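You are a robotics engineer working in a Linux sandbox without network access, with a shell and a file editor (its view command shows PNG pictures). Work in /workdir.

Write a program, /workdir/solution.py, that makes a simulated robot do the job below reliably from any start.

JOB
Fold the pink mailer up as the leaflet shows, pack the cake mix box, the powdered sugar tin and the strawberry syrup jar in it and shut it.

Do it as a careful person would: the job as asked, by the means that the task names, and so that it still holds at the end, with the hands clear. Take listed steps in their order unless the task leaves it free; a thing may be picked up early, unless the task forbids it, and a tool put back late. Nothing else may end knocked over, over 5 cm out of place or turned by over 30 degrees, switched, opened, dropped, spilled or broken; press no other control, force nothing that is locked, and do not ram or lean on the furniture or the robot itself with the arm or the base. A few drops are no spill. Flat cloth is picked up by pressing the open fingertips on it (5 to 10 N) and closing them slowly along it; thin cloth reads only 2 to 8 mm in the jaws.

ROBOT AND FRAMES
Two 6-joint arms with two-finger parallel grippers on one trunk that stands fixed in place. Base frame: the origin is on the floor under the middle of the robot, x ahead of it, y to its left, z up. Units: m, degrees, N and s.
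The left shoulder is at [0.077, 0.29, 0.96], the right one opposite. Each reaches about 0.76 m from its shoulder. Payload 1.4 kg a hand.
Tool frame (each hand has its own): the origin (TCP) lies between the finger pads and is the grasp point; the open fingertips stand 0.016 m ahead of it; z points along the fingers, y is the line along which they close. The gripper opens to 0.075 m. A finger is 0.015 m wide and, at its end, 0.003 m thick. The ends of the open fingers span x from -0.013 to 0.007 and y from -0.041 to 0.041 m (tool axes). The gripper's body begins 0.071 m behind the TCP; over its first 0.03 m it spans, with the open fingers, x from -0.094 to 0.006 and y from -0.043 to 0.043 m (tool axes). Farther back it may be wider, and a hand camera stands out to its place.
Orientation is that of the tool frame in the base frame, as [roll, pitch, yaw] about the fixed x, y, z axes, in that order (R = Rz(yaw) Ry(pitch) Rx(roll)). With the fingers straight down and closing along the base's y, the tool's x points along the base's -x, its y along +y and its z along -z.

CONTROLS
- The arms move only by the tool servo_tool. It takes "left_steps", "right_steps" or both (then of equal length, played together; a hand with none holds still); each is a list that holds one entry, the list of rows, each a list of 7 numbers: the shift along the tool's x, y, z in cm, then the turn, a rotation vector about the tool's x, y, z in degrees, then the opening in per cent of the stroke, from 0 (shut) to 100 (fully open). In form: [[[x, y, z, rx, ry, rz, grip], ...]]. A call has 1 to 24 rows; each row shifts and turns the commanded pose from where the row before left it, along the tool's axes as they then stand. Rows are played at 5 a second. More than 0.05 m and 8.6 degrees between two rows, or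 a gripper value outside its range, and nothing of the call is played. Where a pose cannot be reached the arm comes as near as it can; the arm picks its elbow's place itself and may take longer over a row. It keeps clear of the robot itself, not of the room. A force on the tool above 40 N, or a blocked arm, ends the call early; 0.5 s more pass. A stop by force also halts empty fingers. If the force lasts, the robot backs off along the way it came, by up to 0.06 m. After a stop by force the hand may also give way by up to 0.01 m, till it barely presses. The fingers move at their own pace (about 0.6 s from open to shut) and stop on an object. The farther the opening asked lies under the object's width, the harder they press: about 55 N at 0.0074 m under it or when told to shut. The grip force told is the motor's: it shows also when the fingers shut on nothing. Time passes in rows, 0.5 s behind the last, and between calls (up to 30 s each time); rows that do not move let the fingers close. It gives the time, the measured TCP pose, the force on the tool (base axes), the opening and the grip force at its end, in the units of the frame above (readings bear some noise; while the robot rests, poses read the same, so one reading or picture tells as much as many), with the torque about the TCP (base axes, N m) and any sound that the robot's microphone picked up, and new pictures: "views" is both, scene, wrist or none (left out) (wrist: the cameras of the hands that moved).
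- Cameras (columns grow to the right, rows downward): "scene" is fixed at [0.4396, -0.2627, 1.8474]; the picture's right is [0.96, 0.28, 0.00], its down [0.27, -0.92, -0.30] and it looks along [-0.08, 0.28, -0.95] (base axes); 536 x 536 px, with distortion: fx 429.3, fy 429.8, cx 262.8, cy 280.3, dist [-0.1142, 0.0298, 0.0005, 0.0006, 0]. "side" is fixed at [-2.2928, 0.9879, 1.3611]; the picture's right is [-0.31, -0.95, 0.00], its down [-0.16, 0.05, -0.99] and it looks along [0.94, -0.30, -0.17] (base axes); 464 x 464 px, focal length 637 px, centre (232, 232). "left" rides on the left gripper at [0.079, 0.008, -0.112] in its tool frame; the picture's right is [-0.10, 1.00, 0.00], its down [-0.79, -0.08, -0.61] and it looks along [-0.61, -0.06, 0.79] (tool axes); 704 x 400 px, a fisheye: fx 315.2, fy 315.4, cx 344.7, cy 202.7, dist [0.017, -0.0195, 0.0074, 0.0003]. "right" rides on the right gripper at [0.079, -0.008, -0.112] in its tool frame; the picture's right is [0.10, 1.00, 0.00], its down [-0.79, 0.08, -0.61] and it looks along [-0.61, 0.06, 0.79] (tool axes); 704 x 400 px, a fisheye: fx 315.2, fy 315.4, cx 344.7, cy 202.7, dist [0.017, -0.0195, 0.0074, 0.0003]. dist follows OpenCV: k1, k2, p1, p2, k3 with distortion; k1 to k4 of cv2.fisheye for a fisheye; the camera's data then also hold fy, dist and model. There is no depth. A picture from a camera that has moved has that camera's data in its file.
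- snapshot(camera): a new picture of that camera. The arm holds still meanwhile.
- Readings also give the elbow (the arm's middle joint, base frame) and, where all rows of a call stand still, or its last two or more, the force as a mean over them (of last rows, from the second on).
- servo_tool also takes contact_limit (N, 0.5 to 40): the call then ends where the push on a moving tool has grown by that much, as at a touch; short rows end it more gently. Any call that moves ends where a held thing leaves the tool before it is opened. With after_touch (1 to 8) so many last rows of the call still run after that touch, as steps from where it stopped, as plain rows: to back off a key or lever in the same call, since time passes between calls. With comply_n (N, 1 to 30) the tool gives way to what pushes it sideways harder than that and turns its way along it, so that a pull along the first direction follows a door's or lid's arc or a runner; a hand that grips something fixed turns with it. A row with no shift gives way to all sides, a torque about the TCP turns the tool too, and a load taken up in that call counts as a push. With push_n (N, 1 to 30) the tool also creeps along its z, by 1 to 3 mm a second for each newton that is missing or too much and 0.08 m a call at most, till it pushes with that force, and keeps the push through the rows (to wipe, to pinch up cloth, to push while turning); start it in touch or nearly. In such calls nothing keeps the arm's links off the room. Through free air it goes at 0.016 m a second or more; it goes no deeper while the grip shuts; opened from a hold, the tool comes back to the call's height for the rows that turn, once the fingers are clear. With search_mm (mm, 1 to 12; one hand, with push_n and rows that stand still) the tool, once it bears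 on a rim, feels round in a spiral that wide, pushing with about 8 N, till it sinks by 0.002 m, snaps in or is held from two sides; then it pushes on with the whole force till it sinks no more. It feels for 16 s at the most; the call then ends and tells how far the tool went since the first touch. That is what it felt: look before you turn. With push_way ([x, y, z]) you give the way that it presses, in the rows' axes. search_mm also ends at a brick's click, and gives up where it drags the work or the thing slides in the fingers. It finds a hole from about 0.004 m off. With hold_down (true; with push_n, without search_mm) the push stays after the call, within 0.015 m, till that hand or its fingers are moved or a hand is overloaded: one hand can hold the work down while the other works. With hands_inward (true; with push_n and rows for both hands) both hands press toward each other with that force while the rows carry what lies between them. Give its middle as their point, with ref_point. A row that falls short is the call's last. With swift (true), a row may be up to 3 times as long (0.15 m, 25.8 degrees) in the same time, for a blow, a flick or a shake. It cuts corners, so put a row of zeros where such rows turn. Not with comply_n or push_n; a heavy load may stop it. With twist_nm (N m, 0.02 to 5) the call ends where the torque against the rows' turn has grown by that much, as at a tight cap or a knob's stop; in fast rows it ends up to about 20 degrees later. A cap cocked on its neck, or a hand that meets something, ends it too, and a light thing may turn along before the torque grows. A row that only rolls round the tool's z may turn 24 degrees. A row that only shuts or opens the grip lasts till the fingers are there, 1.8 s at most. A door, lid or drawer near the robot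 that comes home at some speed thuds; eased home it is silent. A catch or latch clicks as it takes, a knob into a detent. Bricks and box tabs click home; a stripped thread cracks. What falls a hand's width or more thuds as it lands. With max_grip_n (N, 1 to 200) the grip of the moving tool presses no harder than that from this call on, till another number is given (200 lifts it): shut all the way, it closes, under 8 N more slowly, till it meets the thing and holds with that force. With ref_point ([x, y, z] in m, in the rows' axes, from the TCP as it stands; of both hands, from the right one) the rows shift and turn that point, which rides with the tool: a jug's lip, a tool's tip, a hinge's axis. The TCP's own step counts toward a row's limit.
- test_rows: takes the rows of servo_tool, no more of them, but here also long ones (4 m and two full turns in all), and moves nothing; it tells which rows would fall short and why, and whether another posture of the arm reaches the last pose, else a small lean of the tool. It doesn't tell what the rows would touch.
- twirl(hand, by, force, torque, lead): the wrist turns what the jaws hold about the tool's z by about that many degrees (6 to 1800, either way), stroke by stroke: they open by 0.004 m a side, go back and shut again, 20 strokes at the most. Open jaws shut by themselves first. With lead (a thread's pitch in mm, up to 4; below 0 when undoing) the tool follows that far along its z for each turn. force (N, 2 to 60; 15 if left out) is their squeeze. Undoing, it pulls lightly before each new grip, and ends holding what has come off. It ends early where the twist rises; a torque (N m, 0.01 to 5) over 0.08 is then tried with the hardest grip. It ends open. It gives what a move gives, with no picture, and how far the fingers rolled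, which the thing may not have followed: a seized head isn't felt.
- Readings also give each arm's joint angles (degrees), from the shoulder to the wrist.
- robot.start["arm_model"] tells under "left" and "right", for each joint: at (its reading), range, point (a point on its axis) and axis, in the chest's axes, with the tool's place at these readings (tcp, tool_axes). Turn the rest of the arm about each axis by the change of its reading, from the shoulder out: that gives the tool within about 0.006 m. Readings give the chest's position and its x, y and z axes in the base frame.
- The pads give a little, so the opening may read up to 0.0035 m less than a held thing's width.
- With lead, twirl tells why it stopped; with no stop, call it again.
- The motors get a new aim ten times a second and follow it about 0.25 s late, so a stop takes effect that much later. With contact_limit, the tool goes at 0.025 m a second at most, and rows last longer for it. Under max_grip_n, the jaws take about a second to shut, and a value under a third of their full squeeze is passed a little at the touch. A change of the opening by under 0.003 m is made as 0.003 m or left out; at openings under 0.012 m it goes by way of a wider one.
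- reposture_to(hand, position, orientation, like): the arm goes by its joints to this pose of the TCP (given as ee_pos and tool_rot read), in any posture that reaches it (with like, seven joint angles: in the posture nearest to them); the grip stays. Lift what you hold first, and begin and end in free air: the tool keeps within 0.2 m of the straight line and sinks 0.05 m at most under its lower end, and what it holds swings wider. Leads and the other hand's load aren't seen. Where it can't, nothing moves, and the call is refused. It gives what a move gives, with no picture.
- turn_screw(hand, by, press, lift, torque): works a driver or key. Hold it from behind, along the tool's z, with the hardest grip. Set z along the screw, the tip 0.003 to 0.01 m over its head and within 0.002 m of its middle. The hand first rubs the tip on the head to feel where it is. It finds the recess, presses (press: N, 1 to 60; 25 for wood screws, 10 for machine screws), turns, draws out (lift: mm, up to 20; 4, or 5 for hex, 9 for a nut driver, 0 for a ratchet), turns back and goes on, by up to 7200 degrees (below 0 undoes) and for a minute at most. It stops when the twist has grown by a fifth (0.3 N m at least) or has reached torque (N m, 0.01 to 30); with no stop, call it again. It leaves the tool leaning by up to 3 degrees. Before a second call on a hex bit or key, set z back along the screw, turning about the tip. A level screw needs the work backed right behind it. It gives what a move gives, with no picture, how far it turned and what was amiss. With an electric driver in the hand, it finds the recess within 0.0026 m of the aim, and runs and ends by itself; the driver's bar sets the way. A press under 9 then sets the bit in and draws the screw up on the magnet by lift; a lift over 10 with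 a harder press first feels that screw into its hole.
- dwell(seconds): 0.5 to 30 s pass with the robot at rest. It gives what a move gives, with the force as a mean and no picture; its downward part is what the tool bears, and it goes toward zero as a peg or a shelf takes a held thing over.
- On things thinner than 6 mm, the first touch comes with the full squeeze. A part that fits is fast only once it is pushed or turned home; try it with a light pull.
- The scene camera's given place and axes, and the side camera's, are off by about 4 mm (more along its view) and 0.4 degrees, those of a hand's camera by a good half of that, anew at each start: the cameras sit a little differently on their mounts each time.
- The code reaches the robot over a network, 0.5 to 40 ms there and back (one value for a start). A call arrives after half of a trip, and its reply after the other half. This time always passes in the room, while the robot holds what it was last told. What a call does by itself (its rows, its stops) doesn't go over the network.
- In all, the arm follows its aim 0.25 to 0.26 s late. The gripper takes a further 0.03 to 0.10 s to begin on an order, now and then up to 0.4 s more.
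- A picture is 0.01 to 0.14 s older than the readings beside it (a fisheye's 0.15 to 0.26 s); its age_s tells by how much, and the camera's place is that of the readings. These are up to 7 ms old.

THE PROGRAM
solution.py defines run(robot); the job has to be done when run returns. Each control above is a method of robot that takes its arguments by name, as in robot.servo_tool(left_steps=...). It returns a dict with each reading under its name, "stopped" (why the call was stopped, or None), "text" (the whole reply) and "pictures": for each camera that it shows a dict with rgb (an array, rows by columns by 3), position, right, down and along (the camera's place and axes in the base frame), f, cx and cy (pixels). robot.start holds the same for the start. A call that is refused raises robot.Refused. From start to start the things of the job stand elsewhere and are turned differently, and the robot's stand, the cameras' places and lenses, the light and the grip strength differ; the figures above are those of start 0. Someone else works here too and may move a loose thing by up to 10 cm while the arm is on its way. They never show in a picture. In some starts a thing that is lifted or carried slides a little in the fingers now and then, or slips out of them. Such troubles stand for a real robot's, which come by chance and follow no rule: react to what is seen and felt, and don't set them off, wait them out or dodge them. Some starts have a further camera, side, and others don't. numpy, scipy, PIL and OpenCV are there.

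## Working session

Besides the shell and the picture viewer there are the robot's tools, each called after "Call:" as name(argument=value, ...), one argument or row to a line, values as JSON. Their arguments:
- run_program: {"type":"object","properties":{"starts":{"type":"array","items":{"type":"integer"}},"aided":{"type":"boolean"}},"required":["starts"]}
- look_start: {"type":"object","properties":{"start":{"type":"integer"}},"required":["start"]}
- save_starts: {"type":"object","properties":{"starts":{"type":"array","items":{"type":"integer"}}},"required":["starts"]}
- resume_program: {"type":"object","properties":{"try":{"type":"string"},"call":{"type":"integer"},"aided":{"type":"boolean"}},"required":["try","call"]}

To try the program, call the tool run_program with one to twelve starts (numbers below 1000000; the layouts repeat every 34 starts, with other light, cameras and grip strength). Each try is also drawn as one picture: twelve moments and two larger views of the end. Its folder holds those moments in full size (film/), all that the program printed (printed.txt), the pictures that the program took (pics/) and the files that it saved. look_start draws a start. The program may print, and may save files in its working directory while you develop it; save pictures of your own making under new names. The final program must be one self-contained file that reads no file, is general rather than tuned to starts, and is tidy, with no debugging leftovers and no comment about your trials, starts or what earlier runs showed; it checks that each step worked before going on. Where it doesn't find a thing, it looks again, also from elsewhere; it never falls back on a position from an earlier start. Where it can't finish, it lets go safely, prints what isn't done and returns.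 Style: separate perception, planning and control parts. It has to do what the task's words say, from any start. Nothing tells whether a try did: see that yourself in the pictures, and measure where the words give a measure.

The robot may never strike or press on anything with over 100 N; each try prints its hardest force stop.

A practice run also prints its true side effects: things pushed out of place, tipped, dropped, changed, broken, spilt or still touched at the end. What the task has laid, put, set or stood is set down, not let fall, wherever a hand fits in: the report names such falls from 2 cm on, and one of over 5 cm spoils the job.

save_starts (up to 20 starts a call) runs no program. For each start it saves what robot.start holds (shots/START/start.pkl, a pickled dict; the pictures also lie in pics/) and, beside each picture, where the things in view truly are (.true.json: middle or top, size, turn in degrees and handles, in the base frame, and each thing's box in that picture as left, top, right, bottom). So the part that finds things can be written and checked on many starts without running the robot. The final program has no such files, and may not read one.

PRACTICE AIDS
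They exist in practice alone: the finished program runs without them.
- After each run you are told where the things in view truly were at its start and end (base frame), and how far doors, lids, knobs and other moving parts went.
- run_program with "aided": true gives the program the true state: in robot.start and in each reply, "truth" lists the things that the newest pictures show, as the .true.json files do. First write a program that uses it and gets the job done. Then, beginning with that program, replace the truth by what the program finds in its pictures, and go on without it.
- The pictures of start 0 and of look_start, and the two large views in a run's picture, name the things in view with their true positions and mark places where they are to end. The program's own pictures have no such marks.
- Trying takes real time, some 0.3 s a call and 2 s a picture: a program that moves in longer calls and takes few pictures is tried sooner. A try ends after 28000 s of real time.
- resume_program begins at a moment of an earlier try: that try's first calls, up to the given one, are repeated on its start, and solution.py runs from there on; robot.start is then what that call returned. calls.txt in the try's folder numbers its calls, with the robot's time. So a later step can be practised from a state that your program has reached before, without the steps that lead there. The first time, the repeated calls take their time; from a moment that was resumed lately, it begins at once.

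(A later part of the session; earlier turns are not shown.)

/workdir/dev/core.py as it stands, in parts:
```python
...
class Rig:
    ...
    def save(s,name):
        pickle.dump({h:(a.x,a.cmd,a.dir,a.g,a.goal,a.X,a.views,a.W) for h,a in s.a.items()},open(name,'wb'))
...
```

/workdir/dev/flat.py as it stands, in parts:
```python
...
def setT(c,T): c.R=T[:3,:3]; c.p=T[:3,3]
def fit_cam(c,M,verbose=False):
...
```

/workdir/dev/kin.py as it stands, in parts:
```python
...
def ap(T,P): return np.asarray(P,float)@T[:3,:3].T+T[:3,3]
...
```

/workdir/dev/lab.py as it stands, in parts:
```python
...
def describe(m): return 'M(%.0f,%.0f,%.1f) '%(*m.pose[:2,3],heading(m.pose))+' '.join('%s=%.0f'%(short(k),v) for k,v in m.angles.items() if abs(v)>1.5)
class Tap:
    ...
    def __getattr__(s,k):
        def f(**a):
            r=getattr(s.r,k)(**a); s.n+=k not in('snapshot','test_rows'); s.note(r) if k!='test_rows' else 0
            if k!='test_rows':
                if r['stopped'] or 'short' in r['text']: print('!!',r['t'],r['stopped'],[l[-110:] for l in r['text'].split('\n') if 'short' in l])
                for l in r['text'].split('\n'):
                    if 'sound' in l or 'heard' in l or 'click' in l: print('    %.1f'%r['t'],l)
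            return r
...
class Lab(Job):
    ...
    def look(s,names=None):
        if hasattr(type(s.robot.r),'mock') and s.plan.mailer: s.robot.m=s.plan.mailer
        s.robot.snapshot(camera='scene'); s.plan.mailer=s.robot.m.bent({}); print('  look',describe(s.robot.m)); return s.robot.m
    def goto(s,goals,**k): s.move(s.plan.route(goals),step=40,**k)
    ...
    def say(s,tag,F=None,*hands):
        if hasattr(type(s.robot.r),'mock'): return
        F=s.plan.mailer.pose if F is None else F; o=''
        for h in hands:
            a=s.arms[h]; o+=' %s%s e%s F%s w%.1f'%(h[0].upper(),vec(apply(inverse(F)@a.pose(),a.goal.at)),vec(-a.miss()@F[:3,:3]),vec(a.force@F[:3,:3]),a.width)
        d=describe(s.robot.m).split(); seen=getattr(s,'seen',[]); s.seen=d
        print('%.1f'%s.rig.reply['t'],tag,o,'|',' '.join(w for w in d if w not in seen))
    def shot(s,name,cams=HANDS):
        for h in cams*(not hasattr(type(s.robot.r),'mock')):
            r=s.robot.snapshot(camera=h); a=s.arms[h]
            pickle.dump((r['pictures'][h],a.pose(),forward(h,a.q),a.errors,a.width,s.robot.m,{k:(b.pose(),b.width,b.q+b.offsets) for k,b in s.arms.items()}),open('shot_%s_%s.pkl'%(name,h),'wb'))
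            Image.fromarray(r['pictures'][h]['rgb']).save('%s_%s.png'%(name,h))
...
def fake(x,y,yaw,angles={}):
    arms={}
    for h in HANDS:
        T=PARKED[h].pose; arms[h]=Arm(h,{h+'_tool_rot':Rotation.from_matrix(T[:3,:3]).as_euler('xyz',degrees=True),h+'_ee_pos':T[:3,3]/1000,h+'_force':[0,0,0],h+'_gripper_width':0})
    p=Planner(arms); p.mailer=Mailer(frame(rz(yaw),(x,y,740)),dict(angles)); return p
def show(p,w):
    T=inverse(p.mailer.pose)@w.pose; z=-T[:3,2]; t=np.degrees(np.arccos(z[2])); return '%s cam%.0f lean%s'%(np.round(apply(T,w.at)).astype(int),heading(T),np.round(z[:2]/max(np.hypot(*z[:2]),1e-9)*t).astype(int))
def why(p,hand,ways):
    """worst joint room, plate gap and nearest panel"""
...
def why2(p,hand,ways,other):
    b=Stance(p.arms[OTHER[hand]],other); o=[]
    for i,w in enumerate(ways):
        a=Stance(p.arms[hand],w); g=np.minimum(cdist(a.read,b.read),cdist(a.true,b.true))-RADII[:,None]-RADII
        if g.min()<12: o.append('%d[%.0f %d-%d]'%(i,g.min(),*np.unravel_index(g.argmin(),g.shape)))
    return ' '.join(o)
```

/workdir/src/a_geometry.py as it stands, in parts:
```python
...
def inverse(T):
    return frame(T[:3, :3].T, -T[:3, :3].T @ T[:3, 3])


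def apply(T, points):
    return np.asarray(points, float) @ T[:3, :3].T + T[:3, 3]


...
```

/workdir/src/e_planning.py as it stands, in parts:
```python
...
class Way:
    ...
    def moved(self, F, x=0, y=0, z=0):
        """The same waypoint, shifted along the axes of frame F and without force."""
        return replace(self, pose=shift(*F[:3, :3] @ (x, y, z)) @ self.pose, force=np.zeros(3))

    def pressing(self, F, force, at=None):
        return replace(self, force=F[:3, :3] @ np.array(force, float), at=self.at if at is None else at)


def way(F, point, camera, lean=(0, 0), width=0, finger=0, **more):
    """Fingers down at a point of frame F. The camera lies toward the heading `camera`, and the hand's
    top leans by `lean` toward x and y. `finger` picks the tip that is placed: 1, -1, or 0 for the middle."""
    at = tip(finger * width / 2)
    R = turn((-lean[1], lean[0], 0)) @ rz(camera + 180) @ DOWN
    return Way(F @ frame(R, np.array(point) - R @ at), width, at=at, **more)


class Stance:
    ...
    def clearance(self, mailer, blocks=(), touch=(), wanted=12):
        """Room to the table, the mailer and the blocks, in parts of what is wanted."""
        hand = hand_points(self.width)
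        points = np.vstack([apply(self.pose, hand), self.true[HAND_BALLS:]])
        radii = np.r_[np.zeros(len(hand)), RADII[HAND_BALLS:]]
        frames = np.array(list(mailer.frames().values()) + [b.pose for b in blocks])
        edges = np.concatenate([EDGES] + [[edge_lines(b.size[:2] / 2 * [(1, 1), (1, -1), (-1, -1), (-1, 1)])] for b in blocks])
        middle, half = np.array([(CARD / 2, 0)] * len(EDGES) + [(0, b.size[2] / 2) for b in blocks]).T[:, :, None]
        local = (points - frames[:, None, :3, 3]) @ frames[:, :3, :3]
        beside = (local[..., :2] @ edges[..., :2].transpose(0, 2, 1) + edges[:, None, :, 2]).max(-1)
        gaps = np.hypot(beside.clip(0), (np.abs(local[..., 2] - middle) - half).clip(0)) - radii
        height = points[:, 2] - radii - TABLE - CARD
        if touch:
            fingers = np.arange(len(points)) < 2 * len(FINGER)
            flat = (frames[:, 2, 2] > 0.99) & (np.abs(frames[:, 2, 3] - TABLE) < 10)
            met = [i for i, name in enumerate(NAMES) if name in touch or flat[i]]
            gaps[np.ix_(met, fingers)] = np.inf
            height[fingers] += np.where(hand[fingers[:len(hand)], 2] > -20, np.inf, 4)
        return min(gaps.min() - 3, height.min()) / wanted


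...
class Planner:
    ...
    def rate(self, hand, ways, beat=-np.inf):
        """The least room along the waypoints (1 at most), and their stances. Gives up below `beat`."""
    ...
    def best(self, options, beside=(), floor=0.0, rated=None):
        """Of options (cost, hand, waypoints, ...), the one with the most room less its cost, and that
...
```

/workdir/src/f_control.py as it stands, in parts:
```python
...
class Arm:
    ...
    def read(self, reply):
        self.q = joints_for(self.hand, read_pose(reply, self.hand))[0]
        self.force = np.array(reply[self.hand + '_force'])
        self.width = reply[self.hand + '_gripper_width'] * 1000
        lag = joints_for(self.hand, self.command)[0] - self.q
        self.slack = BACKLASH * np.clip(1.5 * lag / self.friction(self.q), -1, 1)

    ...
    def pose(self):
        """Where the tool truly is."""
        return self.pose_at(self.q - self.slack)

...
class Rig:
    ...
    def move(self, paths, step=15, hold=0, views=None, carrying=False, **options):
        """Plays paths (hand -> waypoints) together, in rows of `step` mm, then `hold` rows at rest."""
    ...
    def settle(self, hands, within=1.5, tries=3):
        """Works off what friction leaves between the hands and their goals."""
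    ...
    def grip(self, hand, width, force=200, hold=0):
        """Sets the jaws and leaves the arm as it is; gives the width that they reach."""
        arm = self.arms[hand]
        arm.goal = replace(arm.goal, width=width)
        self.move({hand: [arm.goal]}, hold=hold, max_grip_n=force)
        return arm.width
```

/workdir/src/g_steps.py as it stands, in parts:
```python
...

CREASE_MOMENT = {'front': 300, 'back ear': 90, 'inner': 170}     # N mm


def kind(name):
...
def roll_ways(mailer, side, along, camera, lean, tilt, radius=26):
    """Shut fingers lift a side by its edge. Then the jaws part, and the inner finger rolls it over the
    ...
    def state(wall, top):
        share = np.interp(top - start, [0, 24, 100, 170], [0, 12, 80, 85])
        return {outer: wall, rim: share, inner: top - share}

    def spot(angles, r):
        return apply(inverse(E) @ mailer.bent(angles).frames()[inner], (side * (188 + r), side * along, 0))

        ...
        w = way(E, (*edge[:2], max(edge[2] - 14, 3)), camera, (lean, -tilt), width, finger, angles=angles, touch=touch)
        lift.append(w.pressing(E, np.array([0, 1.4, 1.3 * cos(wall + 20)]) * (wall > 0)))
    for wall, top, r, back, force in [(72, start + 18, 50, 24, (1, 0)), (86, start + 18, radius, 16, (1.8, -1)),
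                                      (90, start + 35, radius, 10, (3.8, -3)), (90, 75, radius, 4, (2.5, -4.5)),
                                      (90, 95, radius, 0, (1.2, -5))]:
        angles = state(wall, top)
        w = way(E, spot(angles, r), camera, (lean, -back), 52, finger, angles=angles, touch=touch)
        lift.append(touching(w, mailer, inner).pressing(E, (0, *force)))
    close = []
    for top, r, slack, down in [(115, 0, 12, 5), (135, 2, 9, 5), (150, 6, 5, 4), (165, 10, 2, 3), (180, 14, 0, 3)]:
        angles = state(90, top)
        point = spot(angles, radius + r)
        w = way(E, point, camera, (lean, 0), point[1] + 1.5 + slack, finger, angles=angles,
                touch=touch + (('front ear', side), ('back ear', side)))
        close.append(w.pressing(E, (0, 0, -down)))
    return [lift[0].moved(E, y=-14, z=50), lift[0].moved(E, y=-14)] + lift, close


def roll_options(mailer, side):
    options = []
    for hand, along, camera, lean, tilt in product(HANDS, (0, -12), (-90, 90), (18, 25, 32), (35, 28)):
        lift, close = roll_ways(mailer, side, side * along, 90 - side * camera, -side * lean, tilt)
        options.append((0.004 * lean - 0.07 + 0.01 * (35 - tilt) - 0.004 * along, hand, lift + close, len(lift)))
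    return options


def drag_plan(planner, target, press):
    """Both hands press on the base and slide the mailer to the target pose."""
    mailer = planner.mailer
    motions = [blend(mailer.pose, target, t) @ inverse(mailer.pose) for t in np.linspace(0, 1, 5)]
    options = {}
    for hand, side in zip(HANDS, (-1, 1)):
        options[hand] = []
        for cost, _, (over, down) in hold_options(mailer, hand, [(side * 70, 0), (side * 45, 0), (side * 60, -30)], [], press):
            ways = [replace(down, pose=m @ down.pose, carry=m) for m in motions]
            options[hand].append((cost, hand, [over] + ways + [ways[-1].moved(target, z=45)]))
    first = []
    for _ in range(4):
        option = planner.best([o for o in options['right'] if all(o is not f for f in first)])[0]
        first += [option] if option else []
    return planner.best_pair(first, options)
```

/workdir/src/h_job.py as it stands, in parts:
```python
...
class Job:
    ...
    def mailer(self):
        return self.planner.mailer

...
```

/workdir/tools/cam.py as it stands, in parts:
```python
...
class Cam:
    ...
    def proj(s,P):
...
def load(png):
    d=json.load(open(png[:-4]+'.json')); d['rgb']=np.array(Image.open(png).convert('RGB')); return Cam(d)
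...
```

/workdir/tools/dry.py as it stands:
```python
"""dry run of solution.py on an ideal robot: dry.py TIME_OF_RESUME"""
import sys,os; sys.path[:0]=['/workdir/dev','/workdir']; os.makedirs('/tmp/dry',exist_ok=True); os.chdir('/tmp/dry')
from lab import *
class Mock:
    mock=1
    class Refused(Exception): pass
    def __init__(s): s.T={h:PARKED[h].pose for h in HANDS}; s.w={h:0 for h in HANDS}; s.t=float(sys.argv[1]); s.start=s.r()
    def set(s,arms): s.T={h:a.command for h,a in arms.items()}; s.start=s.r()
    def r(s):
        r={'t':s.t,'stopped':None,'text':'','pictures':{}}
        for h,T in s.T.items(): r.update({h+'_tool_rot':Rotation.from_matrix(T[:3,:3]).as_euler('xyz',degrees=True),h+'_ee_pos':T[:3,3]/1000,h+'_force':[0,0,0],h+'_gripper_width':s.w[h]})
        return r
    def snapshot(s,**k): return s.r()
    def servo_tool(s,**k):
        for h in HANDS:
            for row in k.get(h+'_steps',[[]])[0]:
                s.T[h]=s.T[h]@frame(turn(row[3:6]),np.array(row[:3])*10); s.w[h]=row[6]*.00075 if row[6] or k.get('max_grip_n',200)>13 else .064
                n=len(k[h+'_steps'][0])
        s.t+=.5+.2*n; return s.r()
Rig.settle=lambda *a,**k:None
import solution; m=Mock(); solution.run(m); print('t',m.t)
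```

```bash
cd /workdir; cat > /tmp/rect.py <<'E'
import sys; sys.path[:0]=['/workdir/dev','/workdir/tools']
import flat,cam,numpy as np,cv2,glob
from PIL import Image
from scipy.spatial.transform import Rotation as Ro
M=np.eye(4); M[:3,:3]=Ro.from_euler('z',-63,degrees=True).as_matrix(); M[:3,3]=(.349,.125,.74)
out=[]
for f in sorted(glob.glob('/workdir/runs/024_start16/pics/00[2-9]_[lr]*.png')):
    c=cam.load(f); T,g,res,_=flat.fit_cam(c,M); flat.setT(c,T)
    for s in (1,-1):
        d=np.linalg.norm(c.p-flat.ap(M,[s*.102,0,0]))
        X,Y=np.meshgrid(s*np.arange(85,275,.2)/1000,np.arange(-75,75,.2)/1000)
        u=c.proj(flat.ap(M,np.stack([X,Y,0*X+.003],-1).reshape(-1,3))).reshape(*X.shape,2).astype(np.float32)
        im=cv2.remap(c.rgb,u[...,0],u[...,1],cv2.INTER_CUBIC)
        vis=(im[:,:200,0]>100).mean()
        out.append((d/max(vis,.1)**3,f,s,im,g.sum()))
out.sort(key=lambda o:o[0])
ims=[]
for o in out[:2]:
    im=o[3].copy(); print(o[0],o[1],o[2],o[4])
    for x in (95,100,105,110,181.3,188,259,262): cv2.line(im,(int((x-85)*5),365),(int((x-85)*5),385),(0,0,255),1)
    for y in (-44,-24,24,44): cv2.line(im,(20,int((y+75)*5)),(40,int((y+75)*5)),(0,0,255),1)
    ims.append(im)
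Image.fromarray(np.hstack(ims)).save('/workdir/v/a.png')
E
python3 /tmp/rect.py
```

```text
0.22491967453904393 /workdir/runs/024_start16/pics/006_left.png -1 143
0.2786708595230103 /workdir/runs/024_start16/pics/005_left.png -1 178
```

View /workdir/v/a.png

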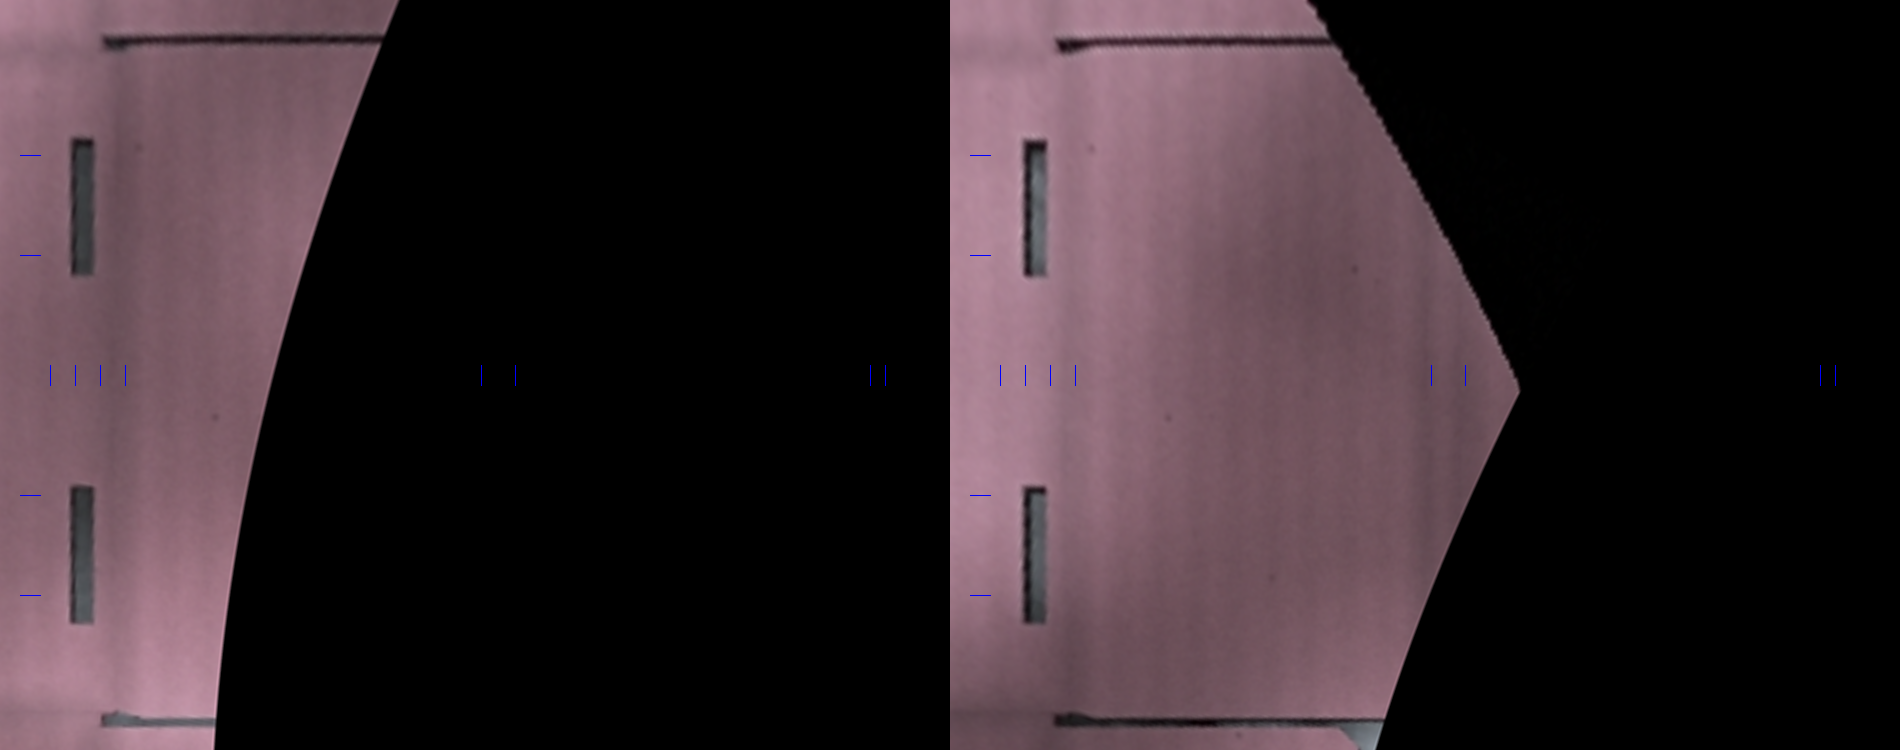

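```bash
cd /workdir
cat > solution.py <<'E'
import sys; sys.path.insert(0,'/workdir/dev')
from lab import *
@guarded
def run(robot):
    j=Lab(robot,'043'); h='right'; a=j.arms[h]; M=j.mailer.pose
    def W(x,z,w,y=10,l=34): return way(M,(x,y,z),-90,(0,-l),w)
    print(why(j.plan,h,[W(103,60,30),W(103,10,12)]),why2(j.plan,h,[W(103,10,12)],j.arms['left'].goal))
    corner=np.array([6,0,-71.])
    j.move({h:[W(103,100,34),W(103,20,34)]},step=12,views='scene',max_grip_n=200); j.rig.settle([h]); j.say('deep',M,h)
    for z,f in ((13,3),(11,12),(10,22)):
        j.move({h:[W(103,z,22).pressing(M,(0,0,-f),corner)]},step=4,hold=1,views='scene'); j.say('press %d %d'%(z,f),M,h)
    for n in (7,14):
        j.rig.grip(h,0,n,hold=3); j.look(); j.say('grip %d'%n,M,h)
    j.move({h:[W(103,9,0).pressing(M,(0,0,-30),corner)]},step=4,hold=1,views='scene'); j.say('press 30',M,h)
    print([k for k in j.rig.reply if 'left' not in k and 'right' not in k])
    j.rig.grip(h,22,200); j.look(); j.move({h:[W(103,100,30)]}); j.look(); j.shot('d',[h])
E
python3 tools/dry.py 371 | tail -12 | cut -c1-80
```

```text
resume 371.0 /st_371.0.pkl
  look M(424,120,-70.3) fr=86 l.frea=87 ba=86 r.frea=90 r.ou=90 l.baea=60 r.ri=7
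0[ 6r.ou:[-16,-15,8]] 1[ -3r.in:[3,6,8]] 
  look M(424,120,-70.3) fr=86 l.frea=87 ba=86 r.frea=90 r.ou=90 l.baea=60 r.ri=7
  look M(424,120,-70.3) fr=86 l.frea=87 ba=86 r.frea=90 r.ou=90 l.baea=60 r.ri=7
['t', 'stopped', 'text', 'pictures']
  look M(424,120,-70.3) fr=86 l.frea=87 ba=86 r.frea=90 r.ou=90 l.baea=60 r.ri=7
  look M(424,120,-70.3) fr=86 l.frea=87 ba=86 r.frea=90 r.ou=90 l.baea=60 r.ri=7
t 384.90000000000003
```

Call:
resume_program(
  try="043_start16",
  call=215,
  aided=true,
)

```text
start 16: the program ran to its end; ended at 393 s after 17 calls; force stops 0; side effects: kit box left back ear is still touched; picture: runs/044_start16/film.png
truly, at the start (base frame, m): pink mailer middle [0.349, 0.125, 0.741], turned -63.0 degrees; cake mix box middle [0.541, -0.138, 0.766], turned 56.0 degrees; pink mailer inside top [0.353, 0.127, 0.743], turned -63.0 degrees; powdered sugar tin middle [0.604, -0.204, 0.766], turned 41.0 degrees; strawberry syrup jar middle [0.688, -0.231, 0.773], turned 53.0 degrees; pink mailer front wall middle [0.258, 0.078, 0.741], turned to 0.0 degrees (shut 90.0, open 0.0); pink mailer left outer wall middle [0.283, 0.254, 0.741], turned to 0.0 degrees (shut 90.0, open 0.0); pink mailer left front ear middle [0.197, 0.199, 0.741], turned to -0.0 degrees (shut 90.0, open 0.0); pink mailer back wall middle [0.441, 0.172, 0.741], turned to -0.0 degrees (shut 90.0, open 0.0); pink mailer right front ear middle [0.321, -0.042, 0.741], turned to -0.0 degrees (shut 90.0, open 0.0); pink mailer right outer wall middle [0.416, -0.004, 0.741], turned to 0.0 degrees (shut 90.0, open 0.0); pink mailer left wall top middle [0.265, 0.289, 0.741], turned to 0.0 degrees (shut 90.0, open 0.0); pink mailer left back ear middle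 [0.378, 0.292, 0.741], turned to 0.0 degrees (shut 90.0, open 0.0); pink mailer right wall top middle [0.434, -0.039, 0.741], turned to 0.0 degrees (shut 90.0, open 0.0); pink mailer right back ear middle [0.502, 0.052, 0.741], turned to 0.0 degrees (shut 90.0, open 0.0); pink mailer left inner wall middle [0.247, 0.324, 0.741], turned to 0.0 degrees (shut 90.0, open 0.0)
truly, at the end (base frame, m): pink mailer middle [0.415, 0.111, 0.746], turned -73.0 degrees; cake mix box middle [0.554, -0.152, 0.766], turned 55.0 degrees; pink mailer inside top [0.419, 0.112, 0.747], turned -73.0 degrees; powdered sugar tin middle [0.616, -0.219, 0.766], turned 40.0 degrees; strawberry syrup jar middle [0.7, -0.246, 0.773], turned 52.0 degrees; pink mailer left back ear middle [0.422, 0.239, 0.779], turned to 61.0 degrees (shut 90.0, open 0.0); pink mailer right wall top middle [0.444, 0.013, 0.824], turned to 69.8 degrees (shut 90.0, open 0.0); pink mailer left outer wall middle [0.374, 0.25, 0.742], turned to 2.1 degrees (shut 90.0, open 0.0); pink mailer left front ear middle [0.347, 0.203, 0.779], turned to 86.9 degrees (shut 90.0, open 0.0); pink mailer left wall top middle [0.362, 0.288, 0.742], turned to -0.1 degrees (shut 90.0, open 0.0); pink mailer right inner wall middle [0.443, 0.017, 0.789], turned to 106.4 degrees (shut 90.0, open 0.0); pink mailer right lid wing middle [0.527, 0.02, 0.888], turned to 0.1 degrees (shut 90.0, open 0.0); pink mailer right outer wall middle [0.446, 0.008, 0.786], turned to 89.7 degrees (shut 90.0, open 0.0); pink mailer right back ear middle [0.483, 0.023, 0.788], turned to 89.6 degrees (shut 90.0, open 0.0); pink mailer left inner wall middle [0.351, 0.323, 0.754], turned to 20.1 degrees (shut 90.0, open 0.0); pink mailer right front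 ear middle [0.407, 0.0, 0.787], turned to 89.6 degrees (shut 90.0, open 0.0)
truly, parts that move: pink mailer front wall turns from 90 (shut) to 0 (open) degrees: 0 at the start, 0 to 85.9 on the way, 85.9 at the end; pink mailer left outer wall turns from 90 (shut) to 0 (open) degrees: 0 at the start, 0 to 2.1 on the way, 2.1 at the end; pink mailer left front ear turns from 90 (shut) to 0 (open) degrees: -0 at the start, -0 to 87 on the way, 86.9 at the end; pink mailer back wall turns from 90 (shut) to 0 (open) degrees: -0 at the start, -0 to -0 on the way, -0 at the end; pink mailer right front ear turns from 90 (shut) to 0 (open) degrees: -0 at the start, -0 to 91.3 on the way, 89.6 at the end; pink mailer right outer wall turns from 90 (shut) to 0 (open) degrees: 0 at the start, 0 to 90.5 on the way, 89.7 at the end; pink mailer left wall top turns from 90 (shut) to 0 (open) degrees: 0 at the start, -0.1 to 0 on the way, -0.1 at the end; pink mailer left back ear turns from 90 (shut) to 0 (open) degrees: 0 at the start, 0 to 61 on the way, 61 at the end
```

```bash
/workdir/tools/log
```

```text
resume 371.0 /st_371.0.pkl
  look M(424,120,-70.3) fr=86 l.frea=87 ba=86 r.frea=90 r.ou=90 l.baea=60 r.ri=70 r.baea=90 l.in=20 r.in=105
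0[ 6r.ou:[-16,-15,8]] 1[ -3r.in:[3,6,8]] 
375.5 deep  R(103,10,19) e(0,0,-1) F(0,2,-1) w35.6 | M(424,120,-70.3) fr=86 l.frea=87 ba=86 r.frea=90 r.ou=90 l.baea=60 r.ri=70 r.baea=90 l.in=20 r.in=105
376.7 press 13 3  R(103,-46,82) e(0,0,1) F(1,0,5) w21.6 | M(425,120,-70.1) l.baea=59
378.0 press 11 12  R(102,-47,79) e(-1,-1,1) F(1,1,13) w21.6 | M(425,120,-70.0)
379.6 press 10 22  R(102,-49,76) e(-1,-3,-2) F(1,1,23) w21.6 | M(425,120,-69.7)
  look M(425,120,-70.0) fr=86 l.frea=87 ba=86 r.frea=91 r.ou=90 l.baea=59 r.ri=69 r.baea=91 l.in=20 r.in=107
385.7 grip 7  R(102,-49,76) e(-1,-3,-1) F(2,-2,24) w19.2 | M(425,120,-70.0) r.frea=91 r.ri=69 r.baea=91 r.in=107
  look M(425,120,-70.0) fr=86 l.frea=87 ba=86 r.frea=91 r.ou=90 l.baea=59 r.ri=69 r.baea=91 l.in=20 r.in=107
387.1 grip 14  R(102,-49,76) e(-1,-3,-1) F(2,-2,24) w17.6 | 
389.0 press 30  R(103,-52,69) e(0,-6,-7) F(3,-2,30) w16.4 | 
['stopped', 'text', 't', 'chest position', 'chest axes', 'truth', 'pictures']
  look M(425,120,-70.0) fr=86 l.frea=87 ba=86 r.frea=90 r.ou=90 l.baea=59 r.ri=71 r.baea=90 l.in=20 r.in=106
  look M(415,111,-73.4) fr=86 l.ou=2 l.frea=87 ba=86 r.frea=90 r.ou=90 l.baea=61 r.ri=70 r.baea=90 l.in=20 r.in=106
```

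```bash
cd /workdir; cat > solution.py <<'E'
import sys; sys.path.insert(0,'/workdir/dev')
from lab import *
@guarded
def run(robot):
    j=Lab(robot,'043'); h='right'; a=j.arms[h]; M=j.mailer.pose
    def W(x,z,w,y=10,l=34): return way(M,(x,y,z),-90,(0,-l),w)
    g=j.arms['left'].goal; j.move({'left':[g.pressing(M,(0,0,-8),apply(inverse(g.pose)@M,(-80,40,0)))]})
    corner=np.array([6,0,-71.])
    j.move({h:[W(103,100,34),W(103,18,34)]},step=12,max_grip_n=200); j.rig.settle([h])
    j.move({h:[W(104,18,12)]},hold=3,views='scene'); j.say('w12',M,h)
    x=apply(inverse(M)@a.pose(),tip())[0]
    for z,f in ((13,3),(11,12),(10,20)):
        j.move({h:[W(x,z,12).pressing(M,(0,0,-f),corner)]},step=4,hold=1,views='scene'); j.say('press %d %d'%(z,f),M,h)
    for n in (20,35):
        j.rig.grip(h,0,n,hold=3); j.look(); j.say('grip %d'%n,M,h)
    j.rig.grip(h,13,200,hold=3); j.look(); j.say('open',M,h)
    j.move({h:[W(x,9,13).pressing(M,(0,0,-28),corner)]},step=4,hold=1,views='scene'); j.say('press 28',M,h)
    j.move({h:[W(x,20,22),W(x,100,30)]}); j.look(); j.shot('d',[h])
E
python3 tools/dry.py 371 | tail -1 | cut -c1-80
python3 - <<'E'
s=open('/workdir/dev/lab.py').read()
s=s.replace("print('  look',describe(s.robot.m)); return","d=describe(s.robot.m).split(); print('  look',*[w for w in d if w not in getattr(s,'seen',[])]); s.seen=d; return")
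s=s.replace("if 'sound' in l or 'heard' in l or 'click' in l: print","if any(k in l.lower() for k in('sound','hear','click','thud','microph')): print")
open('/workdir/dev/lab.py','w').write(s)
E
```

```text
t 388.7000000000001
```

Call:
resume_program(
  try="043_start16",
  call=215,
  aided=true,
)

```text
start 16: the program ran to its end; ended at 391 s after 18 calls; force stops 0; side effects: kit box left back ear is still touched; picture: runs/045_start16/film.png
truly, at the start (base frame, m): pink mailer middle [0.349, 0.125, 0.741], turned -63.0 degrees; cake mix box middle [0.541, -0.138, 0.766], turned 56.0 degrees; pink mailer inside top [0.353, 0.127, 0.743], turned -63.0 degrees; powdered sugar tin middle [0.604, -0.204, 0.766], turned 41.0 degrees; strawberry syrup jar middle [0.688, -0.231, 0.773], turned 53.0 degrees; pink mailer front wall middle [0.258, 0.078, 0.741], turned to 0.0 degrees (shut 90.0, open 0.0); pink mailer left outer wall middle [0.283, 0.254, 0.741], turned to 0.0 degrees (shut 90.0, open 0.0); pink mailer left front ear middle [0.197, 0.199, 0.741], turned to -0.0 degrees (shut 90.0, open 0.0); pink mailer back wall middle [0.441, 0.172, 0.741], turned to -0.0 degrees (shut 90.0, open 0.0); pink mailer right front ear middle [0.321, -0.042, 0.741], turned to -0.0 degrees (shut 90.0, open 0.0); pink mailer right outer wall middle [0.416, -0.004, 0.741], turned to 0.0 degrees (shut 90.0, open 0.0); pink mailer left wall top middle [0.265, 0.289, 0.741], turned to 0.0 degrees (shut 90.0, open 0.0); pink mailer left back ear middle [0.378, 0.292, 0.741], turned to 0.0 degrees (shut 90.0, open 0.0); pink mailer right wall top middle [0.434, -0.039, 0.741], turned to 0.0 degrees (shut 90.0, open 0.0); pink mailer right back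 ear middle [0.502, 0.052, 0.741], turned to 0.0 degrees (shut 90.0, open 0.0); pink mailer left inner wall middle [0.247, 0.324, 0.741], turned to 0.0 degrees (shut 90.0, open 0.0)
truly, at the end (base frame, m): pink mailer middle [0.429, 0.126, 0.746], turned -73.0 degrees; cake mix box middle [0.554, -0.152, 0.766], turned 55.0 degrees; pink mailer inside top [0.433, 0.127, 0.748], turned -73.0 degrees; powdered sugar tin middle [0.616, -0.219, 0.766], turned 40.0 degrees; strawberry syrup jar middle [0.7, -0.246, 0.773], turned 52.0 degrees; pink mailer left back ear middle [0.434, 0.251, 0.785], turned to 62.0 degrees (shut 90.0, open 0.0); pink mailer right wall top middle [0.456, 0.024, 0.819], turned to 90.4 degrees (shut 90.0, open 0.0); pink mailer left outer wall middle [0.387, 0.264, 0.746], turned to 0.6 degrees (shut 90.0, open 0.0); pink mailer left front ear middle [0.36, 0.216, 0.78], turned to 86.9 degrees (shut 90.0, open 0.0); pink mailer left wall top middle [0.375, 0.302, 0.747], turned to -0.1 degrees (shut 90.0, open 0.0); pink mailer right inner wall middle [0.457, 0.028, 0.783], turned to 89.1 degrees (shut 90.0, open 0.0); pink mailer right outer wall middle [0.459, 0.021, 0.783], turned to 89.6 degrees (shut 90.0, open 0.0); pink mailer right back ear middle [0.495, 0.036, 0.786], turned to 89.6 degrees (shut 90.0, open 0.0); pink mailer right lid wing middle [0.534, 0.027, 0.888], turned to 0.1 degrees (shut 90.0, open 0.0); pink mailer right front ear middle [0.422, 0.014, 0.78], turned to 89.6 degrees (shut 90.0, open 0.0); pink mailer left inner wall middle [0.364, 0.338, 0.76], turned to 20.1 degrees (shut 90.0, open 0.0)
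truly, parts that move: pink mailer front wall turns from 90 (shut) to 0 (open) degrees: 0 at the start, 0 to 0 on the way, 0 at the end; pink mailer left outer wall turns from 90 (shut) to 0 (open) degrees: 0 at the start, 0 to 1.2 on the way, 0.6 at the end; pink mailer left front ear turns from 90 (shut) to 0 (open) degrees: -0 at the start, -0 to 86.9 on the way, 86.9 at the end; pink mailer back wall turns from 90 (shut) to 0 (open) degrees: -0 at the start, -0 to -0 on the way, -0 at the end; pink mailer right front ear turns from 90 (shut) to 0 (open) degrees: -0 at the start, -0 to 90.1 on the way, 89.6 at the end; pink mailer right outer wall turns from 90 (shut) to 0 (open) degrees: 0 at the start, 0 to 90.3 on the way, 89.6 at the end; pink mailer left wall top turns from 90 (shut) to 0 (open) degrees: 0 at the start, -0.1 to 0 on the way, -0.1 at the end; pink mailer left back ear turns from 90 (shut) to 0 (open) degrees: 0 at the start, 0 to 62 on the way, 62 at the end
```

```bash
/workdir/tools/log
```

```text
resume 371.0 /st_371.0.pkl
  look M(424,120,-70.3) fr=86 l.frea=87 ba=86 r.frea=90 r.ou=90 l.baea=60 r.ri=70 r.baea=90 l.in=20 r.in=105
!! 376.7 stopped in row 4 (right hand): the held thing left the tool; the commanded pose is now the measured one []
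   forces at stop (0,1,-2) (0,0,1)
377.4 w12  R(102,11,19) e(-2,1,1) F(-1,3,0) w12.0 | M(439,123,-70.3) r.ri=69 r.in=108
378.6 press 13 3  R(102,-45,82) e(0,1,2) F(1,0,4) w12.0 | M(439,124,-69.8) l.baea=59
379.9 press 11 12  R(101,-46,80) e(-1,0,2) F(1,-1,13) w12.0 | M(439,124,-69.7)
381.2 press 10 20  R(101,-47,77) e(-1,-1,0) F(0,1,22) w12.0 | 
  look r.in=109
383.0 grip 20  R(101,-46,78) e(-1,0,1) F(2,0,21) w10.8 | 
  look M(439,125,-69.7) r.ri=71
384.4 grip 35  R(102,-46,78) e(-1,0,1) F(0,0,20) w8.8 | 
    385.9 heard: click, click
  look M(439,125,-69.5) r.ri=89 r.in=92
385.9 open  R(100,-47,76) e(-2,-1,-1) F(-1,1,18) w12.8 | 
387.3 press 28  R(101,-49,71) e(-1,-2,-5) F(-1,1,26) w12.8 | M(438,125,-69.1) l.baea=58 r.ri=90 r.in=90
  look M(429,126,-73.1) l.baea=62 r.in=89
```

```bash
cd /workdir
python3 - <<'E'
s=open('src/g_steps.py').read()
a=s.index('    close = []\n    for top, r, slack'); b=s.index('def drag_plan')
s=s[:a]+'''    close = []
    for t, (top, r, slack, down) in zip(np.linspace(0, 1, 5), [(115, 0, 10, 5), (135, 2, 7, 5), (148, 8, 4, 4), (156, 20, 3, 2), (160, 33, 3, 1)]):
        angles = state(90, top)
        point = spot(angles, radius + r) * (1 - t, 1, 1) + (t * side * 10, 0, 0)
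        w = way(E, point, camera, (lean + t * (-side * WALL_LEAN - lean), 0), point[1] + 1.5 + slack, finger, angles=angles,
                touch=touch + (('front ear', side), ('back ear', side)))
        close.append(w.pressing(E, (0, 0, -down)))
    return [lift[0].moved(E, y=-14, z=50), lift[0].moved(E, y=-14)] + lift, close + [astride(mailer, side, 18, 12), astride(mailer, side, 10, 12, 20)]


def astride(mailer, side, height, width, press=0):
    """Jaws on both faces of a rolled side, leaning clear of the lid; from low enough, the palm bears on the rim."""
    angles = {('outer', side): 90, ('rim', side): 90, ('inner', side): 90}
    w = way(mailer.pose, (side * 104.5, 10, height), -90, (0, -WALL_LEAN), width, angles=angles,
            touch=(*angles, ('front ear', side), ('back ear', side), 'palm'))
    return w.pressing(mailer.pose, (0, 0, -press), np.array([6., 0, -71])) if press else w


def roll_options(mailer, side, hand):
    options = []
    for along, lean, tilt in product((0, -12), (18, 25, 32), (35, 28)):
        lift, close = roll_ways(mailer, side, side * along, 90 + side * 90, -side * lean, tilt)
        options.append((0.004 * abs(lean - 25) + 0.01 * (35 - tilt) - 0.004 * along, hand, lift + close, len(lift)))
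    return options


'''+s[b:]
s=s.replace("'inner': 170}     # N mm\n","'inner': 170}     # N mm\nWALL_LEAN = 34\n")
open('src/g_steps.py','w').write(s)
s=open('src/e_planning.py').read()
s=s.replace("fingers = np.arange(len(points)) < 2 * len(FINGER)","fingers = np.arange(len(points)) < (len(hand) if 'palm' in touch else 2 * len(FINGER))")
open('src/e_planning.py','w').write(s)
E
cat > /tmp/t.py <<'E'
import sys; sys.path.insert(0,'/workdir/dev')
from lab import *
A={'front':86,'back':86,**{(n,s):88 for n in('front ear','back ear') for s in SIDES},('inner',1):15,('inner',-1):15}
p=fake(413,122,-76,A); o,v=p.best(roll_options(p.mailer,1,'right'),floor=-3); print(v,[show(p,w) for w in o[2]],why(p,'right',o[2]))
A.update({(n,1):90 for n in('outer','rim','inner')})
for yaw in (-70,-80,-90,-100,-110):
  print('yaw',yaw)
  for y in (150,100,50,0):
    r=[]
    for x in (350,380,410,440,470):
        p=fake(x,y,yaw,A); hv,st=p.rate('right',[astride(p.mailer,1,14,9,10)]); o,v=p.best(roll_options(p.mailer,-1,'left'),st,floor=-1)
        r.append('%5.1f/%4.1f'%(v,hv))
    print(y,*r)
E
python3 /tmp/t.py
```

```text
0.27825956171269767 ['[271   0  54] cam-98 lean[ 35 -25]', '[271   0   4] cam-98 lean[ 35 -25]', '[257   0   4] cam-98 lean[ 35 -25]', '[250   0  29] cam-98 lean[ 35 -25]', '[225   0  73] cam-98 lean[ 35 -25]', '[190   0 106] cam-98 lean[ 35 -25]', '[152   0 125] cam-98 lean[ 35 -25]', '[124   0 127] cam-96 lean[ 24 -25]', '[105   0 106] cam-94 lean[ 16 -25]', '[ 89   0 101] cam-92 lean[ 10 -25]', '[80  0 91] cam-91 lean[  4 -25]', '[76  0 79] cam-90 lean[  0 -25]', '[77  0 66] cam-90 lean[  0 -25]', '[81  3 57] cam-90 lean[  0 -27]', '[82  5 47] cam-90 lean[  0 -29]', '[81  7 34] cam-90 lean[  0 -32]', '[80 10 20] cam-90 lean[  0 -34]', '[104  10  18] cam-90 lean[  0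 -34]', '[104 -46  77] cam-90 lean[  0 -34]'] 16[ 3r.ri:[5,-13,-62]] 18[ 9r.frea:[5,0,-62]]
yaw -70
150  -0.0/ 1.0  -0.0/ 1.0   0.1/ 1.0   0.3/ 1.0   0.3/ 1.0
100  -0.0/ 1.0  -0.0/ 1.0   0.1/ 1.0   0.3/ 1.0   0.3/ 1.0
50  -0.0/ 1.0  -0.0/ 1.0   0.1/ 1.0   0.3/ 1.0   0.3/ 1.0
0  -0.0/ 1.0  -0.0/ 1.0   0.1/ 1.0   0.3/ 1.0   0.3/ 1.0
yaw -80
150  -0.0/ 1.0   0.3/ 1.0   0.3/ 1.0   0.3/ 1.0   0.3/ 1.0
100  -0.0/ 1.0   0.3/ 1.0   0.3/ 1.0   0.3/ 1.0   0.3/ 1.0
50  -0.0/ 1.0   0.3/ 1.0   0.3/ 1.0   0.3/ 1.0   0.3/ 1.0
0  -0.0/ 1.0   0.3/ 1.0   0.3/ 1.0   0.3/ 1.0   0.3/ 1.0
yaw -90
150  -0.3/ 1.0   0.3/ 1.0   0.3/ 1.0   0.3/ 1.0   0.3/ 1.0
100  -0.2/ 1.0   0.3/ 1.0   0.3/ 1.0   0.3/ 1.0   0.3/ 1.0
50  -0.2/ 1.0   0.3/ 1.0   0.3/ 1.0   0.3/ 1.0   0.3/ 1.0
0  -0.1/ 1.0   0.3/ 1.0   0.3/ 1.0   0.3/ 1.0   0.3/ 1.0
yaw -100
150   0.3/ 0.3   0.3/ 1.0   0.3/ 1.0   0.3/ 1.0   0.3/ 1.0
100   0.3/ 0.2   0.3/ 1.0   0.3/ 1.0   0.3/ 1.0   0.3/ 1.0
50   0.3/ 0.2   0.3/ 1.0   0.3/ 1.0   0.3/ 1.0   0.3/ 1.0
0   0.3/ 0.1   0.3/ 1.0   0.3/ 1.0   0.3/ 1.0   0.3/ 1.0
yaw -110
150   0.3/-0.3   0.3/ 1.0   0.3/ 1.0   0.3/ 1.0   0.2/ 1.0
100   0.3/-0.4   0.3/ 1.0   0.3/ 1.0   0.3/ 1.0   0.3/ 1.0
50   0.3/-0.5   0.3/ 1.0   0.3/ 1.0   0.3/ 1.0   0.3/ 1.0
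0   0.3/-0.6   0.3/ 1.0   0.3/ 1.0   0.3/ 1.0   0.3/ 1.0
```

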